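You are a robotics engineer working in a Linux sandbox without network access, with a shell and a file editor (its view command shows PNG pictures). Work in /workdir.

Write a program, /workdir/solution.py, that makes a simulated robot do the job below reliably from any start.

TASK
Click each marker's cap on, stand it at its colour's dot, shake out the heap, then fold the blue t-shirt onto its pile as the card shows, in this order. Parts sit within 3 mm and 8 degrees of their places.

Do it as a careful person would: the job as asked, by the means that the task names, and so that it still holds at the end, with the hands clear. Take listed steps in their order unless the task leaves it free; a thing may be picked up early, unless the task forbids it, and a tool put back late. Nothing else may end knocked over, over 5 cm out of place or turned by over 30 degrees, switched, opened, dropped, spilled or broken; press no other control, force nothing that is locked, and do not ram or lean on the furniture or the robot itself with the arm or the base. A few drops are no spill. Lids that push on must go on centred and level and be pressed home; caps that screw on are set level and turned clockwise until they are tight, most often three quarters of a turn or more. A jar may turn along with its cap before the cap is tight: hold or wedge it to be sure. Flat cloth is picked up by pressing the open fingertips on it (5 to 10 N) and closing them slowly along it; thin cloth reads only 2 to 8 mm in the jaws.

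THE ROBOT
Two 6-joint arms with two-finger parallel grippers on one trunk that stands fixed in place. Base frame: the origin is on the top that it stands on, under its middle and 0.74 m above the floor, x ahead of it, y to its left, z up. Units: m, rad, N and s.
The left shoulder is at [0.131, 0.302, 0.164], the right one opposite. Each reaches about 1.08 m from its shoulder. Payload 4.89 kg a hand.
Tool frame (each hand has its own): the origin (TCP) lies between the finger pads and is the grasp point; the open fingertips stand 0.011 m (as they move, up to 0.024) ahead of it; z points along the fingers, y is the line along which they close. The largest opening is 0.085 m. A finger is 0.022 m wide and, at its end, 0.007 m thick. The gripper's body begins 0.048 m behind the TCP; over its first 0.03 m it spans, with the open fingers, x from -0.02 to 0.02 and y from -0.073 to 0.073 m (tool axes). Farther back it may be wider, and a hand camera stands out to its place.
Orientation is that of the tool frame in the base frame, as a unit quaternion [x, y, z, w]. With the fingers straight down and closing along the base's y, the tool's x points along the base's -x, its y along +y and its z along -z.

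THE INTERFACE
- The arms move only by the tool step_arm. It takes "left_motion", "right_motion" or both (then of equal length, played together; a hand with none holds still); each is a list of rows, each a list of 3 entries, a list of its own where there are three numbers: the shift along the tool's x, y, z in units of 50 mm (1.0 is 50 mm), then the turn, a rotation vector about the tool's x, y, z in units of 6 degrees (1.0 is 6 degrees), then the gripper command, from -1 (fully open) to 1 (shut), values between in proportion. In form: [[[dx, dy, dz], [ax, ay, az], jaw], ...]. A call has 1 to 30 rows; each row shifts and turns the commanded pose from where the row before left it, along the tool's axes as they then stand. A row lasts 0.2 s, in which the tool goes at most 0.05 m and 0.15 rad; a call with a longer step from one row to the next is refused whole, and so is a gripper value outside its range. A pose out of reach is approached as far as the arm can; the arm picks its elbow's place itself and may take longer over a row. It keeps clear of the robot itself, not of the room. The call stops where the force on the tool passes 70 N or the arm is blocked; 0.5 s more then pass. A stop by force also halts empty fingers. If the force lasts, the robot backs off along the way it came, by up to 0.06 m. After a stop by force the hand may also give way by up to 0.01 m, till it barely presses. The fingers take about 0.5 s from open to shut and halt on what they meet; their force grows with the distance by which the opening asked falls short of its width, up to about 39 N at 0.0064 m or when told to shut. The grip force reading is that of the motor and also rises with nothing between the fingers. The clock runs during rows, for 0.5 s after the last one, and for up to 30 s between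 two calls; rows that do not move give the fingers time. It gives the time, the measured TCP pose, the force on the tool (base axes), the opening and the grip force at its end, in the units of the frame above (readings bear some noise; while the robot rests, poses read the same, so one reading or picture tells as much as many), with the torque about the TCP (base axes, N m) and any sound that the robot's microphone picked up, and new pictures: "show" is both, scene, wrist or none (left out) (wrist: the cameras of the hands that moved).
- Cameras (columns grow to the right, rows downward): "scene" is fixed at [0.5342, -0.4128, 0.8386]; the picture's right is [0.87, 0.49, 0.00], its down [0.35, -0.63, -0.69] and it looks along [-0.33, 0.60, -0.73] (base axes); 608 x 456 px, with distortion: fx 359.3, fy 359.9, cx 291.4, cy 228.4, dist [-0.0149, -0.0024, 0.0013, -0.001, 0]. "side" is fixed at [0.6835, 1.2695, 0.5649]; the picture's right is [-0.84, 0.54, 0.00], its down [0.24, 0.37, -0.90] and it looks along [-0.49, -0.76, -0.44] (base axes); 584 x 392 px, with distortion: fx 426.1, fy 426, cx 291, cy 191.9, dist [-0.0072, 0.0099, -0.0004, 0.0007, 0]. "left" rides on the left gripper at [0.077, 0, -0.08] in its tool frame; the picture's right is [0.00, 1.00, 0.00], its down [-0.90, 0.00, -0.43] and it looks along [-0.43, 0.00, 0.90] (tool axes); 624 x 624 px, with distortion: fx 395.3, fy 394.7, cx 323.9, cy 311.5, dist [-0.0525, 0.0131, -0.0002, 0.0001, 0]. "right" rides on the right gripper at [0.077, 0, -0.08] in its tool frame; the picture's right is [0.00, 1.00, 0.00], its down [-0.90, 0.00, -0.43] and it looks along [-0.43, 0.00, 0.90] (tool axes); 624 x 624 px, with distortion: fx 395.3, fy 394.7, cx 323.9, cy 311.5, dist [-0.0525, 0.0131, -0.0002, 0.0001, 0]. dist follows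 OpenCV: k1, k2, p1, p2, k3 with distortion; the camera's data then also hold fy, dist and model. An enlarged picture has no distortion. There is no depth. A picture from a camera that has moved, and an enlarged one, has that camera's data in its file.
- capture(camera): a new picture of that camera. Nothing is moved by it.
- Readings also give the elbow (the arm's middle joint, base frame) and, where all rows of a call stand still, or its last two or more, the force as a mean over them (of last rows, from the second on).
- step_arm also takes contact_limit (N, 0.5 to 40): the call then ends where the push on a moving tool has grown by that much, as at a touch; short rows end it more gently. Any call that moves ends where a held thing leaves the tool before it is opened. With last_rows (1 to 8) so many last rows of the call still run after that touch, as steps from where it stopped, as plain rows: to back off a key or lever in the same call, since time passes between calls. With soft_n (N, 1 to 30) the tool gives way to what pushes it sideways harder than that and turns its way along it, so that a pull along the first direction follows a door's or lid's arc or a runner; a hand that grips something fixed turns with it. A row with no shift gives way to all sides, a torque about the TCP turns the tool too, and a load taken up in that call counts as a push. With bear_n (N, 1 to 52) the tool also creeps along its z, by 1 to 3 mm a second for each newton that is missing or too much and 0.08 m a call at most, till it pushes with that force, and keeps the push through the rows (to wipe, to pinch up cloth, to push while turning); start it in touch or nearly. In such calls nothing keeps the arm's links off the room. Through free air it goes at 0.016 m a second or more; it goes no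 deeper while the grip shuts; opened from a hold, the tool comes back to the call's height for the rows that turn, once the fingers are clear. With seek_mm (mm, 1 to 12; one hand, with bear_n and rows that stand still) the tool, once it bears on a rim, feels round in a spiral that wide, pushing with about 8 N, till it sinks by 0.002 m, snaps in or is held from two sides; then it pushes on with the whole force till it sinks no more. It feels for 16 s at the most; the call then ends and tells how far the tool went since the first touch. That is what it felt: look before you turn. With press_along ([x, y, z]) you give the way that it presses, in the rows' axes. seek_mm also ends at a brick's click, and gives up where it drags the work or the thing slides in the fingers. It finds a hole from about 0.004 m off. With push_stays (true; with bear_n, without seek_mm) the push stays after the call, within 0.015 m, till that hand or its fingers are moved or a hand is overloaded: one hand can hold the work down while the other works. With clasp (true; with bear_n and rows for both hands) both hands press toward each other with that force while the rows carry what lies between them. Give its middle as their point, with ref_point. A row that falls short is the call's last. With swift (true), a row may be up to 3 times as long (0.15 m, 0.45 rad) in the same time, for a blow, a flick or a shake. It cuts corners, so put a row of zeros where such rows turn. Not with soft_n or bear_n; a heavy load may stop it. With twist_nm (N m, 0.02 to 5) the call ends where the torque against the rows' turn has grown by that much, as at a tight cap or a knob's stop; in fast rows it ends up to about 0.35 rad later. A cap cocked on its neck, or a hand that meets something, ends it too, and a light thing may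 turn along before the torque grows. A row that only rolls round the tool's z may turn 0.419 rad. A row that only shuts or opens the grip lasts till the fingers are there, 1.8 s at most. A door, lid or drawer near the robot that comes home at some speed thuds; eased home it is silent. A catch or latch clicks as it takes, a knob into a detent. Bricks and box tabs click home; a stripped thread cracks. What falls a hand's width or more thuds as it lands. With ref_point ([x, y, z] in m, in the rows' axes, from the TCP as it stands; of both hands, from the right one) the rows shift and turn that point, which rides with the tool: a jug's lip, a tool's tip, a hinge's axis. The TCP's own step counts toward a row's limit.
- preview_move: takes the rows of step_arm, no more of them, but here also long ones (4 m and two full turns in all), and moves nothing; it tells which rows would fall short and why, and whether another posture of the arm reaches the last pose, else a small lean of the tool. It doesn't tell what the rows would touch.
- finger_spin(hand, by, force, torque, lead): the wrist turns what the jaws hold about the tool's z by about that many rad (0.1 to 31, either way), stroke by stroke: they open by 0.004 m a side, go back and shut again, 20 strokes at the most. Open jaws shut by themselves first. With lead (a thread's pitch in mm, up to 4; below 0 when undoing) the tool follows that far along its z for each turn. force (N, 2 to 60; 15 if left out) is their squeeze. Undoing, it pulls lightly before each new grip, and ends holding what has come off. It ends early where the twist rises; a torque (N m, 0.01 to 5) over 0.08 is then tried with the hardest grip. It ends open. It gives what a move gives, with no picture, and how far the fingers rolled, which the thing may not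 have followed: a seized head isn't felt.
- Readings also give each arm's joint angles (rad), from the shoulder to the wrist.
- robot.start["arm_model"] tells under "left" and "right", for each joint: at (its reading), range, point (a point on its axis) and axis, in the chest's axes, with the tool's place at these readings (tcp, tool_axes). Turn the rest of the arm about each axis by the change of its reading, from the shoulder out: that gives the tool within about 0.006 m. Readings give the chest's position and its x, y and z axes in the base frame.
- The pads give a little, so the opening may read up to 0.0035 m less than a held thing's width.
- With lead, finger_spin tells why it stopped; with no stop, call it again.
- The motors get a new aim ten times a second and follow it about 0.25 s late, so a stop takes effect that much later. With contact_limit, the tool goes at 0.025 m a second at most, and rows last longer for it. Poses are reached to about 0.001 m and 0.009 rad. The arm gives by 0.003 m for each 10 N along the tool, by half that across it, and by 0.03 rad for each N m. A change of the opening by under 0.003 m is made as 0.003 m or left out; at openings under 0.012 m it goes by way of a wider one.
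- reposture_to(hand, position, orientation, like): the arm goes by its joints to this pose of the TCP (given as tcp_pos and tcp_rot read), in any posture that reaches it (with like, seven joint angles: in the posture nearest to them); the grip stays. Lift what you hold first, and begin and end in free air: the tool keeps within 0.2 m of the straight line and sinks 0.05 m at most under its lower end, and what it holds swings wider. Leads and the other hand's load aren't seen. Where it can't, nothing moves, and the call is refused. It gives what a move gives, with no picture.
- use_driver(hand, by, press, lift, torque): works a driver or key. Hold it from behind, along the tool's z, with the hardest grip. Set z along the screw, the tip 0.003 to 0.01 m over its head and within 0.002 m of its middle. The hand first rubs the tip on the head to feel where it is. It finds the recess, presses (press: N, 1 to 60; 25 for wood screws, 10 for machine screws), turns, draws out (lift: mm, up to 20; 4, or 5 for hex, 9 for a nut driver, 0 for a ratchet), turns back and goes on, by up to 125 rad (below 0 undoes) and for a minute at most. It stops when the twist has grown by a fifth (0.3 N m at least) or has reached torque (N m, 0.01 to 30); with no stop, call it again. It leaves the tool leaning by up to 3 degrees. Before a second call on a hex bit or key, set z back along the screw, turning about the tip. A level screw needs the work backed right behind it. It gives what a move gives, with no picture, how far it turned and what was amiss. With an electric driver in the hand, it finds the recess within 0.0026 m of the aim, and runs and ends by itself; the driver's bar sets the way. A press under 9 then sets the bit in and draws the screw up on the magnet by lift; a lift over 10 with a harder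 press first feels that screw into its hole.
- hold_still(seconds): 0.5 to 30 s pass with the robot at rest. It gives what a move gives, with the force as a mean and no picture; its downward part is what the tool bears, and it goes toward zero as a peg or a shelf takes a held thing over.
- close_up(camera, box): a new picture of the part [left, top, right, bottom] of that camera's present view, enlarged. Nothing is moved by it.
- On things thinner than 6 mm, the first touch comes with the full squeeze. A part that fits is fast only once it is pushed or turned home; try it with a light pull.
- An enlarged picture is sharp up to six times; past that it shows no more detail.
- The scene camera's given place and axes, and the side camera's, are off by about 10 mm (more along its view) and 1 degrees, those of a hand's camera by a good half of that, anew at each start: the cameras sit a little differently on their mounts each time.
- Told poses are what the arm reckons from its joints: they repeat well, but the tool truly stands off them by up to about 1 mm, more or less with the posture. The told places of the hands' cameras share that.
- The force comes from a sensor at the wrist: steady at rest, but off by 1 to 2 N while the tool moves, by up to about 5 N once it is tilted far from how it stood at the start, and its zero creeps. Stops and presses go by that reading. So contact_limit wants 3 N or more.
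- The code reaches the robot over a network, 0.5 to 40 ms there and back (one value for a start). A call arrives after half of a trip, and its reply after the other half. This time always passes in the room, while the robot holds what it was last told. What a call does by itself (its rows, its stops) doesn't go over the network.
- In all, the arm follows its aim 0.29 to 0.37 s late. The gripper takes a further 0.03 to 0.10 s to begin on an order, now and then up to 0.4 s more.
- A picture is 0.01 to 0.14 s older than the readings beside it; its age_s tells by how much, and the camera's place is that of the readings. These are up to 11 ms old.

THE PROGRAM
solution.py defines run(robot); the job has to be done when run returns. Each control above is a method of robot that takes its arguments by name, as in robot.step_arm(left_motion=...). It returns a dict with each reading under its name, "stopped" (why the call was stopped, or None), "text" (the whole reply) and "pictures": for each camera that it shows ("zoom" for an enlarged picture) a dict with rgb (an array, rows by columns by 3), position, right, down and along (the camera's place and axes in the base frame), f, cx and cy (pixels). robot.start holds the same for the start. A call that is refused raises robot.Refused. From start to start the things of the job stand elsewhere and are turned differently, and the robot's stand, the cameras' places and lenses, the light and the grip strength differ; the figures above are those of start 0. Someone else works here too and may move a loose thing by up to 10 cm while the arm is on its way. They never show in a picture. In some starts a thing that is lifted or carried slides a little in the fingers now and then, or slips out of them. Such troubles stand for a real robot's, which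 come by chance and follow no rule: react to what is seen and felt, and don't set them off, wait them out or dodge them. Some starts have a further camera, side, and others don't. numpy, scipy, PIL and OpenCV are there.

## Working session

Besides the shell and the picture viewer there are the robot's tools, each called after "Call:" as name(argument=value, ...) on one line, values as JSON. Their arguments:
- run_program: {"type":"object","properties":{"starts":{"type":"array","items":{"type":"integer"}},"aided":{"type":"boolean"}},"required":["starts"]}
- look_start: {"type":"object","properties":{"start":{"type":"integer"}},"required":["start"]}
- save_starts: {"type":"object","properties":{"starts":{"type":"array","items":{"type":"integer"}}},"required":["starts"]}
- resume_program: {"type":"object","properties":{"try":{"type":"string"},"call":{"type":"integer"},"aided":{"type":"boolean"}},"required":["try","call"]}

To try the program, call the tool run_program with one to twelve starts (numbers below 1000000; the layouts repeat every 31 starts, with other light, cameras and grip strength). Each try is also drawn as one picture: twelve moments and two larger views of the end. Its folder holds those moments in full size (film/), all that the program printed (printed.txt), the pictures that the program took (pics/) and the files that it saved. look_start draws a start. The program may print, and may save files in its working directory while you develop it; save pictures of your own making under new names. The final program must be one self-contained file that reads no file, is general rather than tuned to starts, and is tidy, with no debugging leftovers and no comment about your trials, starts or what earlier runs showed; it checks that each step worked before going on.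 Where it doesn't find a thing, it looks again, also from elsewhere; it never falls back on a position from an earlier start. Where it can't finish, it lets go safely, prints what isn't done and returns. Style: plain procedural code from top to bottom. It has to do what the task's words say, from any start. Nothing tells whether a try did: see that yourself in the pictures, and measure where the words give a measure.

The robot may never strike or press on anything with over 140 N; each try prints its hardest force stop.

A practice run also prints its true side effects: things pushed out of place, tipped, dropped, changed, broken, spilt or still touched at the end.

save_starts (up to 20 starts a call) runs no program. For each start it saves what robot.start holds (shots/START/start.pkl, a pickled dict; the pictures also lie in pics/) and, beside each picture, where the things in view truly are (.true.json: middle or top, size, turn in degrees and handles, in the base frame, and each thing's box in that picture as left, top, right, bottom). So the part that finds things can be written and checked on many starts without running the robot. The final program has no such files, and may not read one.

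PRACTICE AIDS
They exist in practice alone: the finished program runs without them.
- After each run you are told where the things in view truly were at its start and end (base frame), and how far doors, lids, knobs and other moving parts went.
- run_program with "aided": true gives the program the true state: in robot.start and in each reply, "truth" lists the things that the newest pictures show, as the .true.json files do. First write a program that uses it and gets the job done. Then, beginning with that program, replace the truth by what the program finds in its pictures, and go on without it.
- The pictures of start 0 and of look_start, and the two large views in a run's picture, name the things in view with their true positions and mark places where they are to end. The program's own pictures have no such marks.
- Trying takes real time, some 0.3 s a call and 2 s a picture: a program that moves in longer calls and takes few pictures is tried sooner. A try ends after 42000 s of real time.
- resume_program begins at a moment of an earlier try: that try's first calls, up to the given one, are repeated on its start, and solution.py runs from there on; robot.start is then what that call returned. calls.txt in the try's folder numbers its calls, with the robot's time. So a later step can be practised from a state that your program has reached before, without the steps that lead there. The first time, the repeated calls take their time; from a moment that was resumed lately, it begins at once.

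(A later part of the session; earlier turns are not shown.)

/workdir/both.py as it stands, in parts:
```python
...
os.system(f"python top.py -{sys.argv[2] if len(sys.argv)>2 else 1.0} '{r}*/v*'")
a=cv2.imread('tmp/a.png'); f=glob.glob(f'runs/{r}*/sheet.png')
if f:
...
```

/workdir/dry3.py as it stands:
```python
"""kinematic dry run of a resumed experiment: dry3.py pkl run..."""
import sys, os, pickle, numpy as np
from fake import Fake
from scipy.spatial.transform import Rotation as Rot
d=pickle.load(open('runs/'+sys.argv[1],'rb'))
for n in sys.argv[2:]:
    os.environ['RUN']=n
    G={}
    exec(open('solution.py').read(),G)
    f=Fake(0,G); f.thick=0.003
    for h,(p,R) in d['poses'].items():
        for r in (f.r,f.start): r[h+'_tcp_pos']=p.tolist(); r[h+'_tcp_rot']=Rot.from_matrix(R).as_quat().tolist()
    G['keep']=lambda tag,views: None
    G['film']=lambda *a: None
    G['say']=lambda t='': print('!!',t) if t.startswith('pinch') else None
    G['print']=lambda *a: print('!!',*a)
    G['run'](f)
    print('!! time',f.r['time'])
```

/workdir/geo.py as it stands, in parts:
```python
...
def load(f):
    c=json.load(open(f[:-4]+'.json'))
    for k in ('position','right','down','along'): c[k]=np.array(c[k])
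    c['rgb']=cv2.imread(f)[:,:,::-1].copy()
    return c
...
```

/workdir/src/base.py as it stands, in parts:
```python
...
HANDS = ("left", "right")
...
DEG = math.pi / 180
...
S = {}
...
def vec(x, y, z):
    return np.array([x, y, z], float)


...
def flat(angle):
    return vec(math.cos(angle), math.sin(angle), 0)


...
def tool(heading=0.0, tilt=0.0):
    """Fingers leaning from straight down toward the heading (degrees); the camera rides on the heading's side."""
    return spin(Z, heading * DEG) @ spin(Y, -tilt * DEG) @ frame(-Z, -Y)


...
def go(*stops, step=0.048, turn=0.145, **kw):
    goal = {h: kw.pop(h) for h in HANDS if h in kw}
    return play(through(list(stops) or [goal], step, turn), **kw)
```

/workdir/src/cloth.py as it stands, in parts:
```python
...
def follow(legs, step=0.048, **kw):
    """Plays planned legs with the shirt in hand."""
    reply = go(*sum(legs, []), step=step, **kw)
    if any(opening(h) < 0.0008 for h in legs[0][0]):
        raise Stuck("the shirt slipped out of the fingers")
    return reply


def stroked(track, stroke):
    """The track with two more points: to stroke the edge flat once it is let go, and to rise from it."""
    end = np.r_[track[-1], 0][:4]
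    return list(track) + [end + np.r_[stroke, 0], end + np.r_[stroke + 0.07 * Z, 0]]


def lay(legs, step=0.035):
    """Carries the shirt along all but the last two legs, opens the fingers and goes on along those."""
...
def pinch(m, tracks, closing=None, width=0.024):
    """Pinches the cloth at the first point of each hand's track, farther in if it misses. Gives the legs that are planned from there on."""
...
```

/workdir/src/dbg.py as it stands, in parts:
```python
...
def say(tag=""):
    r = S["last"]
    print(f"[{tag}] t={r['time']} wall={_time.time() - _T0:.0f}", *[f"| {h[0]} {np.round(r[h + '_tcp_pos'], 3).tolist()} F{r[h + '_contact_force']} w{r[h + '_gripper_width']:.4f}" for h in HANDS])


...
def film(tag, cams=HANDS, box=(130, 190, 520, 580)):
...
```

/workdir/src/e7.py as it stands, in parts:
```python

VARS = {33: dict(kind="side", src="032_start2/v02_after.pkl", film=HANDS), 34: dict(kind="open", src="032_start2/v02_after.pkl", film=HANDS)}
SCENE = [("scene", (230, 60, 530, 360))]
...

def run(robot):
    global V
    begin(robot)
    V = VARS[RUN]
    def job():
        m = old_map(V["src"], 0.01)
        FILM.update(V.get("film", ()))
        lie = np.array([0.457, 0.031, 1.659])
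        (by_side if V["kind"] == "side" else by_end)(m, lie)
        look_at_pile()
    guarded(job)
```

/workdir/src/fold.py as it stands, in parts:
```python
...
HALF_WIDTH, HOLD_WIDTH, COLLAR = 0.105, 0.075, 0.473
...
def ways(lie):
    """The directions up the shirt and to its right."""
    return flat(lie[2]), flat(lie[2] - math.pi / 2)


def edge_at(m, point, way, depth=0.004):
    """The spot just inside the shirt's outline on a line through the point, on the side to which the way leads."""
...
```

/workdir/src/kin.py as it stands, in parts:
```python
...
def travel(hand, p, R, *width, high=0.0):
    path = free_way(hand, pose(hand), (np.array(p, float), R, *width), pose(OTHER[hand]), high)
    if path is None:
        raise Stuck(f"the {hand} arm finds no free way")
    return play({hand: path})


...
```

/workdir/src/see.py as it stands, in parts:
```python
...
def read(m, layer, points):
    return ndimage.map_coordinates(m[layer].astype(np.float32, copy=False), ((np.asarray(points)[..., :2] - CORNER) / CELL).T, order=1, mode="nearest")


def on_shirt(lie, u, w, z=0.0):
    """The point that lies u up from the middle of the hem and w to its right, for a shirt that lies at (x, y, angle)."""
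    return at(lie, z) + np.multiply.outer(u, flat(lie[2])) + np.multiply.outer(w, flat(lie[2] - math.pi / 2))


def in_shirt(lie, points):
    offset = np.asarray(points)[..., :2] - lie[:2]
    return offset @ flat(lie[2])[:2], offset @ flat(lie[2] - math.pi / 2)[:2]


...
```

Call:
resume_program(try="032_start2", call=110, aided=true)

```text
start 2: the program ran to its end; ended at 285 s after 20 calls; force stops 0; side effects: none; picture: runs/033_start2/film.png
truly, at the start (base frame, m): red marker middle [0.39, -0.071, 0.017], turned 105.0 degrees; yellow marker middle [0.5, -0.071, 0.017], turned 105.0 degrees; green marker middle [0.335, -0.071, 0.017], turned 105.0 degrees; purple marker middle [0.445, -0.071, 0.017], turned 105.0 degrees; red marker cap middle [0.225, 0.04, 0.019], turned -49.0 degrees; yellow marker cap middle [0.143, 0.018, 0.019], turned 164.0 degrees; green marker cap middle [0.289, -0.096, 0.019], turned 138.0 degrees; purple marker cap middle [0.189, -0.084, 0.019], turned 59.0 degrees; blue t-shirt middle [0.11, 1.012, -0.005], its own corners (two of the hem, then the upper outer ends) [[0.102, 0.932, -0.038], [0.088, 1.009, -0.039], [0.21, 1.023, -0.039], [0.034, 0.956, -0.037]], the middle of its top edge [0.168, 1.102, -0.038], 17% lying open; folded blue t-shirt middle [0.4, 0.131, 0.04], turned 91.0 degrees; folded blue t-shirt middle [0.392, 0.126, 0.019], turned 89.0 degrees; class board middle [0.335, 0.048, 0.011], turned 90.0 degrees; marker block middle [0.177, 0.158, 0.029], turned 90.0 degrees
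truly, at the end (base frame, m): red marker middle [0.39, -0.071, 0.017], turned 104.0 degrees; yellow marker middle [0.5, -0.071, 0.017], turned 104.0 degrees; green marker middle [0.335, -0.071, 0.017], turned 104.0 degrees; purple marker middle [0.445, -0.071, 0.017], turned 104.0 degrees; red marker cap middle [0.227, 0.041, 0.019], turned 41.0 degrees; yellow marker cap middle [0.143, 0.021, 0.018], turned 102.0 degrees; green marker cap middle [0.29, -0.094, 0.019], turned 50.0 degrees; purple marker cap middle [0.188, -0.082, 0.019], turned 138.0 degrees; blue t-shirt middle [0.41, 0.132, 0.064], its own corners (two of the hem, then the upper outer ends) [[0.276, 0.206, 0.056], [0.352, 0.178, 0.058], [0.338, 0.193, 0.052], [0.42, 0.09, 0.075]], the middle of its top edge [0.288, 0.132, 0.054], 28% lying open; class board middle [0.335, 0.048, 0.011], turned 90.0 degrees; folded blue t-shirt middle [0.4, 0.131, 0.04], turned 91.0 degrees; folded blue t-shirt middle [0.392, 0.126, 0.019], turned 89.0 degrees; marker block middle [0.177, 0.158, 0.029], turned 90.0 degrees
```

Call:
resume_program(try="032_start2", call=110, aided=true)

```text
start 2: the program ran to its end; ended at 277 s after 20 calls; force stops 0; side effects: none; picture: runs/034_start2/film.png
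truly, at the start (base frame, m): red marker middle [0.39, -0.071, 0.017], turned 105.0 degrees; yellow marker middle [0.5, -0.071, 0.017], turned 105.0 degrees; green marker middle [0.335, -0.071, 0.017], turned 105.0 degrees; purple marker middle [0.445, -0.071, 0.017], turned 105.0 degrees; red marker cap middle [0.225, 0.04, 0.019], turned -49.0 degrees; yellow marker cap middle [0.143, 0.018, 0.019], turned 164.0 degrees; green marker cap middle [0.289, -0.096, 0.019], turned 138.0 degrees; purple marker cap middle [0.189, -0.084, 0.019], turned 59.0 degrees; blue t-shirt middle [0.11, 1.012, -0.005], its own corners (two of the hem, then the upper outer ends) [[0.102, 0.932, -0.038], [0.088, 1.009, -0.039], [0.21, 1.023, -0.039], [0.034, 0.956, -0.037]], the middle of its top edge [0.168, 1.102, -0.038], 17% lying open; folded blue t-shirt middle [0.4, 0.131, 0.04], turned 91.0 degrees; folded blue t-shirt middle [0.392, 0.126, 0.019], turned 89.0 degrees; class board middle [0.335, 0.048, 0.011], turned 90.0 degrees; marker block middle [0.177, 0.158, 0.029], turned 90.0 degrees
truly, at the end (base frame, m): red marker middle [0.39, -0.071, 0.017], turned 104.0 degrees; yellow marker middle [0.5, -0.071, 0.017], turned 104.0 degrees; green marker middle [0.335, -0.071, 0.017], turned 104.0 degrees; purple marker middle [0.445, -0.071, 0.017], turned 104.0 degrees; red marker cap middle [0.227, 0.041, 0.019], turned 41.0 degrees; yellow marker cap middle [0.143, 0.021, 0.018], turned 102.0 degrees; green marker cap middle [0.29, -0.094, 0.019], turned 50.0 degrees; purple marker cap middle [0.188, -0.082, 0.019], turned 138.0 degrees; blue t-shirt middle [0.434, 0.154, 0.053], its own corners (two of the hem, then the upper outer ends) [[0.366, 0.216, 0.1],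 [0.367, 0.063, 0.07], [0.584, 0.118, -0.08], [0.44, 0.152, 0.056]], the middle of its top edge [0.429, 0.271, 0.057], 38% lying open; class board middle [0.335, 0.048, 0.011], turned 90.0 degrees; folded blue t-shirt middle [0.4, 0.131, 0.04], turned 91.0 degrees; folded blue t-shirt middle [0.392, 0.126, 0.019], turned 89.0 degrees; marker block middle [0.177, 0.158, 0.029], turned 90.0 degrees
```

```bash
cd /workdir; cat > pile.py <<'EOF'
"""pile.py run...: hang picture, top view and oblique view of the pile"""
import cv2,glob,numpy as np,sys,os,pickle
rows=[]
for r in sys.argv[1:]:
  for d in sorted(glob.glob(f'runs/{r}*')):
    f=sorted(glob.glob(d+'/v*pile.pkl'))
    if not f: os.system(f"tail -8 {d}/log.txt | cut -c1-200"); continue
    p=pickle.load(open(f[-1],'rb')); t=p['truth'] or {}
    a=np.ascontiguousarray(p['views'][0]['rgb'][60:420,140:500,::-1]); b=cv2.imread(d+'/oblique.png')[60:420,140:500]
    cv2.putText(a,f"{d[5:]} top {t.get('top_z')}",(3,14),0,0.45,(0,255,255),1)
    rows+=[a,b]
    os.system(f"grep -h -e CRASH -e Stuck -e stopped -e '##' {d}/log.txt | cut -c1-200; grep -h '^   truth' {d}/log.txt | tail -1")
rows+=[np.zeros_like(rows[0])]*(-len(rows)%4)
cv2.imwrite('tmp/a.png',np.vstack([np.hstack(rows[i:i+4]) for i in range(0,len(rows),4)]))
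EOF
python pile.py 033 034; grep -h pinch runs/03[34]*/log.txt | cut -c1-250
```

```text
   truth pile {'corners': [[0.508, 0.051, 0.077], [0.512, 0.231, 0.072], [0.284, 0.221, 0.058], [0.274, 0.033, 0.061]], 'top_z': 0.096, 'own_corners': [[0.276, 0.206, 0.056], [0.352, 0.178, 0.058], [0.338, 0.193, 0.052], [0.42, 0.09, 0.075]], 'lies_open': 0.28, 'neck': [0.288, 0.132, 0.054]}
   truth pile {'corners': [[0.573, 0.039, 0.007], [0.576, 0.205, 0.001], [0.304, 0.246, 0.071], [0.297, 0.012, 0.059]], 'top_z': 0.111, 'own_corners': [[0.366, 0.216, 0.1], [0.367, 0.063, 0.07], [0.584, 0.118, -0.08], [0.44, 0.152, 0.056]], 'lies_open': 0.38, 'neck': [0.429, 0.271, 0.057]}
[pinch left [0.299 0.459 0.004] [ 95. -15.] right [0.317 0.279 0.006] [275. -15.] cost 7] t=254.3 wall=421 | l [0.299, 0.454, 0.03] F[0.4, 2.5, 7.1] w0.0044 | r [0.317, 0.283, 0.031] F[2.1, -0.6, 13.2] w0.0033
[pinch left [0.299 0.459 0.005] [275.  15.] right [0.518 0.478 0.005] [255. -30.] cost 7] t=250.3 wall=67 | l [0.299, 0.454, 0.03] F[2.3, 1.8, 6.8] w0.0044 | r [0.517, 0.476, 0.031] F[-3.9, 0.4, 10.0] w0.0022
```

View /workdir/tmp/a.png

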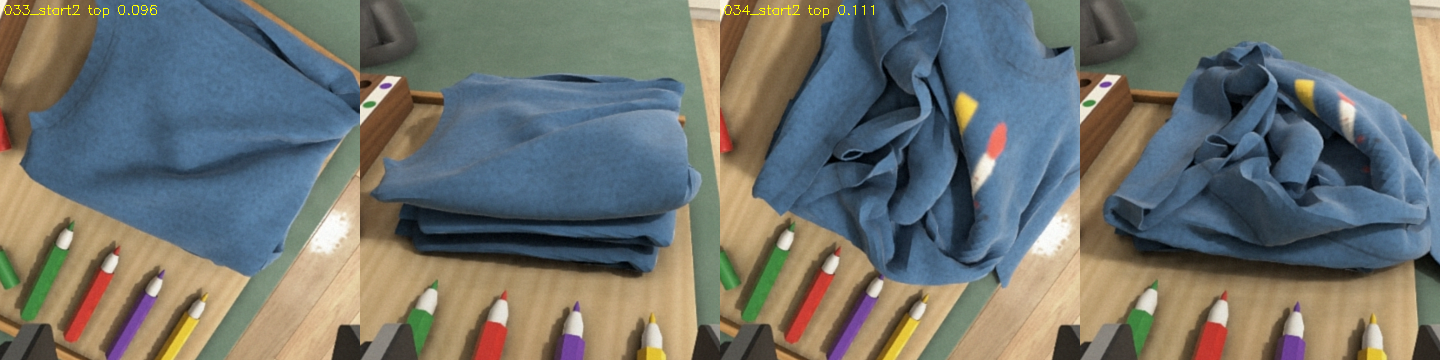

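```bash
cd /workdir; tail -1 runs/033*/calls.txt; python - <<'EOF'
s=open('src/e7.py').read()
s=s.replace('''VARS = {33: dict(kind="side", src="032_start2/v02_after.pkl", film=HANDS), 34: dict(kind="open", src="032_start2/v02_after.pkl", film=HANDS)}''',
'''VARS = {35: dict(kind="peel", src="032_start2/v02_after.pkl", film=HANDS), 36: dict(kind="pat", src="033_start2/v01_pile.pkl")}''')
s=s.replace('''def run(robot):''','''def peel(m, lie):
    up, out = ways(lie)
    us = in_shirt(lie, m["points"])[0]
    centre, tracks = vec(0.35, 0.081, 0.05) + S["shift"], {}
    spots = {h: edge_at(m, on_shirt(lie, u, HALF_WIDTH), out, d) for h, u, d in (("left", us.max() - 0.055, 0.018), ("right", us.min() + 0.05, 0.008))}
    span = np.linalg.norm(spots["left"] - spots["right"])
    r, a0 = spots["right"], math.atan2(*(spots["left"] - spots["right"])[1::-1]) / DEG
    rights = [(r + vec(-0.03, 0, 0.05), a0 + 8), (r + vec(-0.05, 0, 0.075), 135), (r + vec(-0.04, -0.03, 0.10), 165), (centre + vec(0.09, 0.05, 0.07), 180), (centre + vec(0.09, -0.05, 0.045), 180), (centre + vec(0.09, -0.095, 0.022), 180)]
    for h, k in (("left", 1), ("right", 0)):
        tracks[h] = [spots[h] + 0.003 * Z] + stroked([np.r_[p + k * span * flat(a * DEG), a - a0] for p, a in rights], -0.02 * Y)
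    legs = pinch(m, tracks, {h: out for h in HANDS}, 0.036)
    follow(legs[:3], 0.025)
    film("hang", SCENE)
    lay(legs[3:], 0.025)


def pat():
    centre = vec(0.35, 0.081, 0.05) + S["shift"]
    R = tool(0, 0)
    travel("right", centre + vec(0, -0.05, 0.12), tool(180, 0), 0.0)
    R = tool(180, 0)
    for x, y in [(-0.06, -0.055), (-0.02, -0.055), (0.02, -0.055), (0.06, -0.055), (0.09, -0.06), (0.06, -0.02), (0.0, -0.02)]:
        p = centre + vec(x, y, 0.0235)
        go({"right": (p + 0.055 * Z, R, 0.02)}, {"right": (p + 0.008 * Z, R), "step": 0.02})
        say("pat")
        go({"right": (p + 0.055 * Z, R)})


def run(robot):''')
s=s.replace('''(by_side if V["kind"] == "side" else by_end)(m, lie)''','''peel(m, lie) if V["kind"] == "peel" else pat()''')
open('src/e7.py','w').write(s)
EOF
./mk.sh base.py kin.py cam.py dbg.py rods.py markers.py cloth.py see.py fold.py e7.py; python dry3.py 032_start2/v02_after.pkl 35 2>&1 | cut -c1-250;  python dry3.py 033_start2/v01_pile.pkl 36 2>&1 | cut -c1-250
```

```text
130 284.6 s capture
!! pinch left [0.506 0.471 0.004] [95.  0.] right [0.536 0.328 0.004] [275.   0.] cost 1
!! time 35.3
!! time 24.1
```

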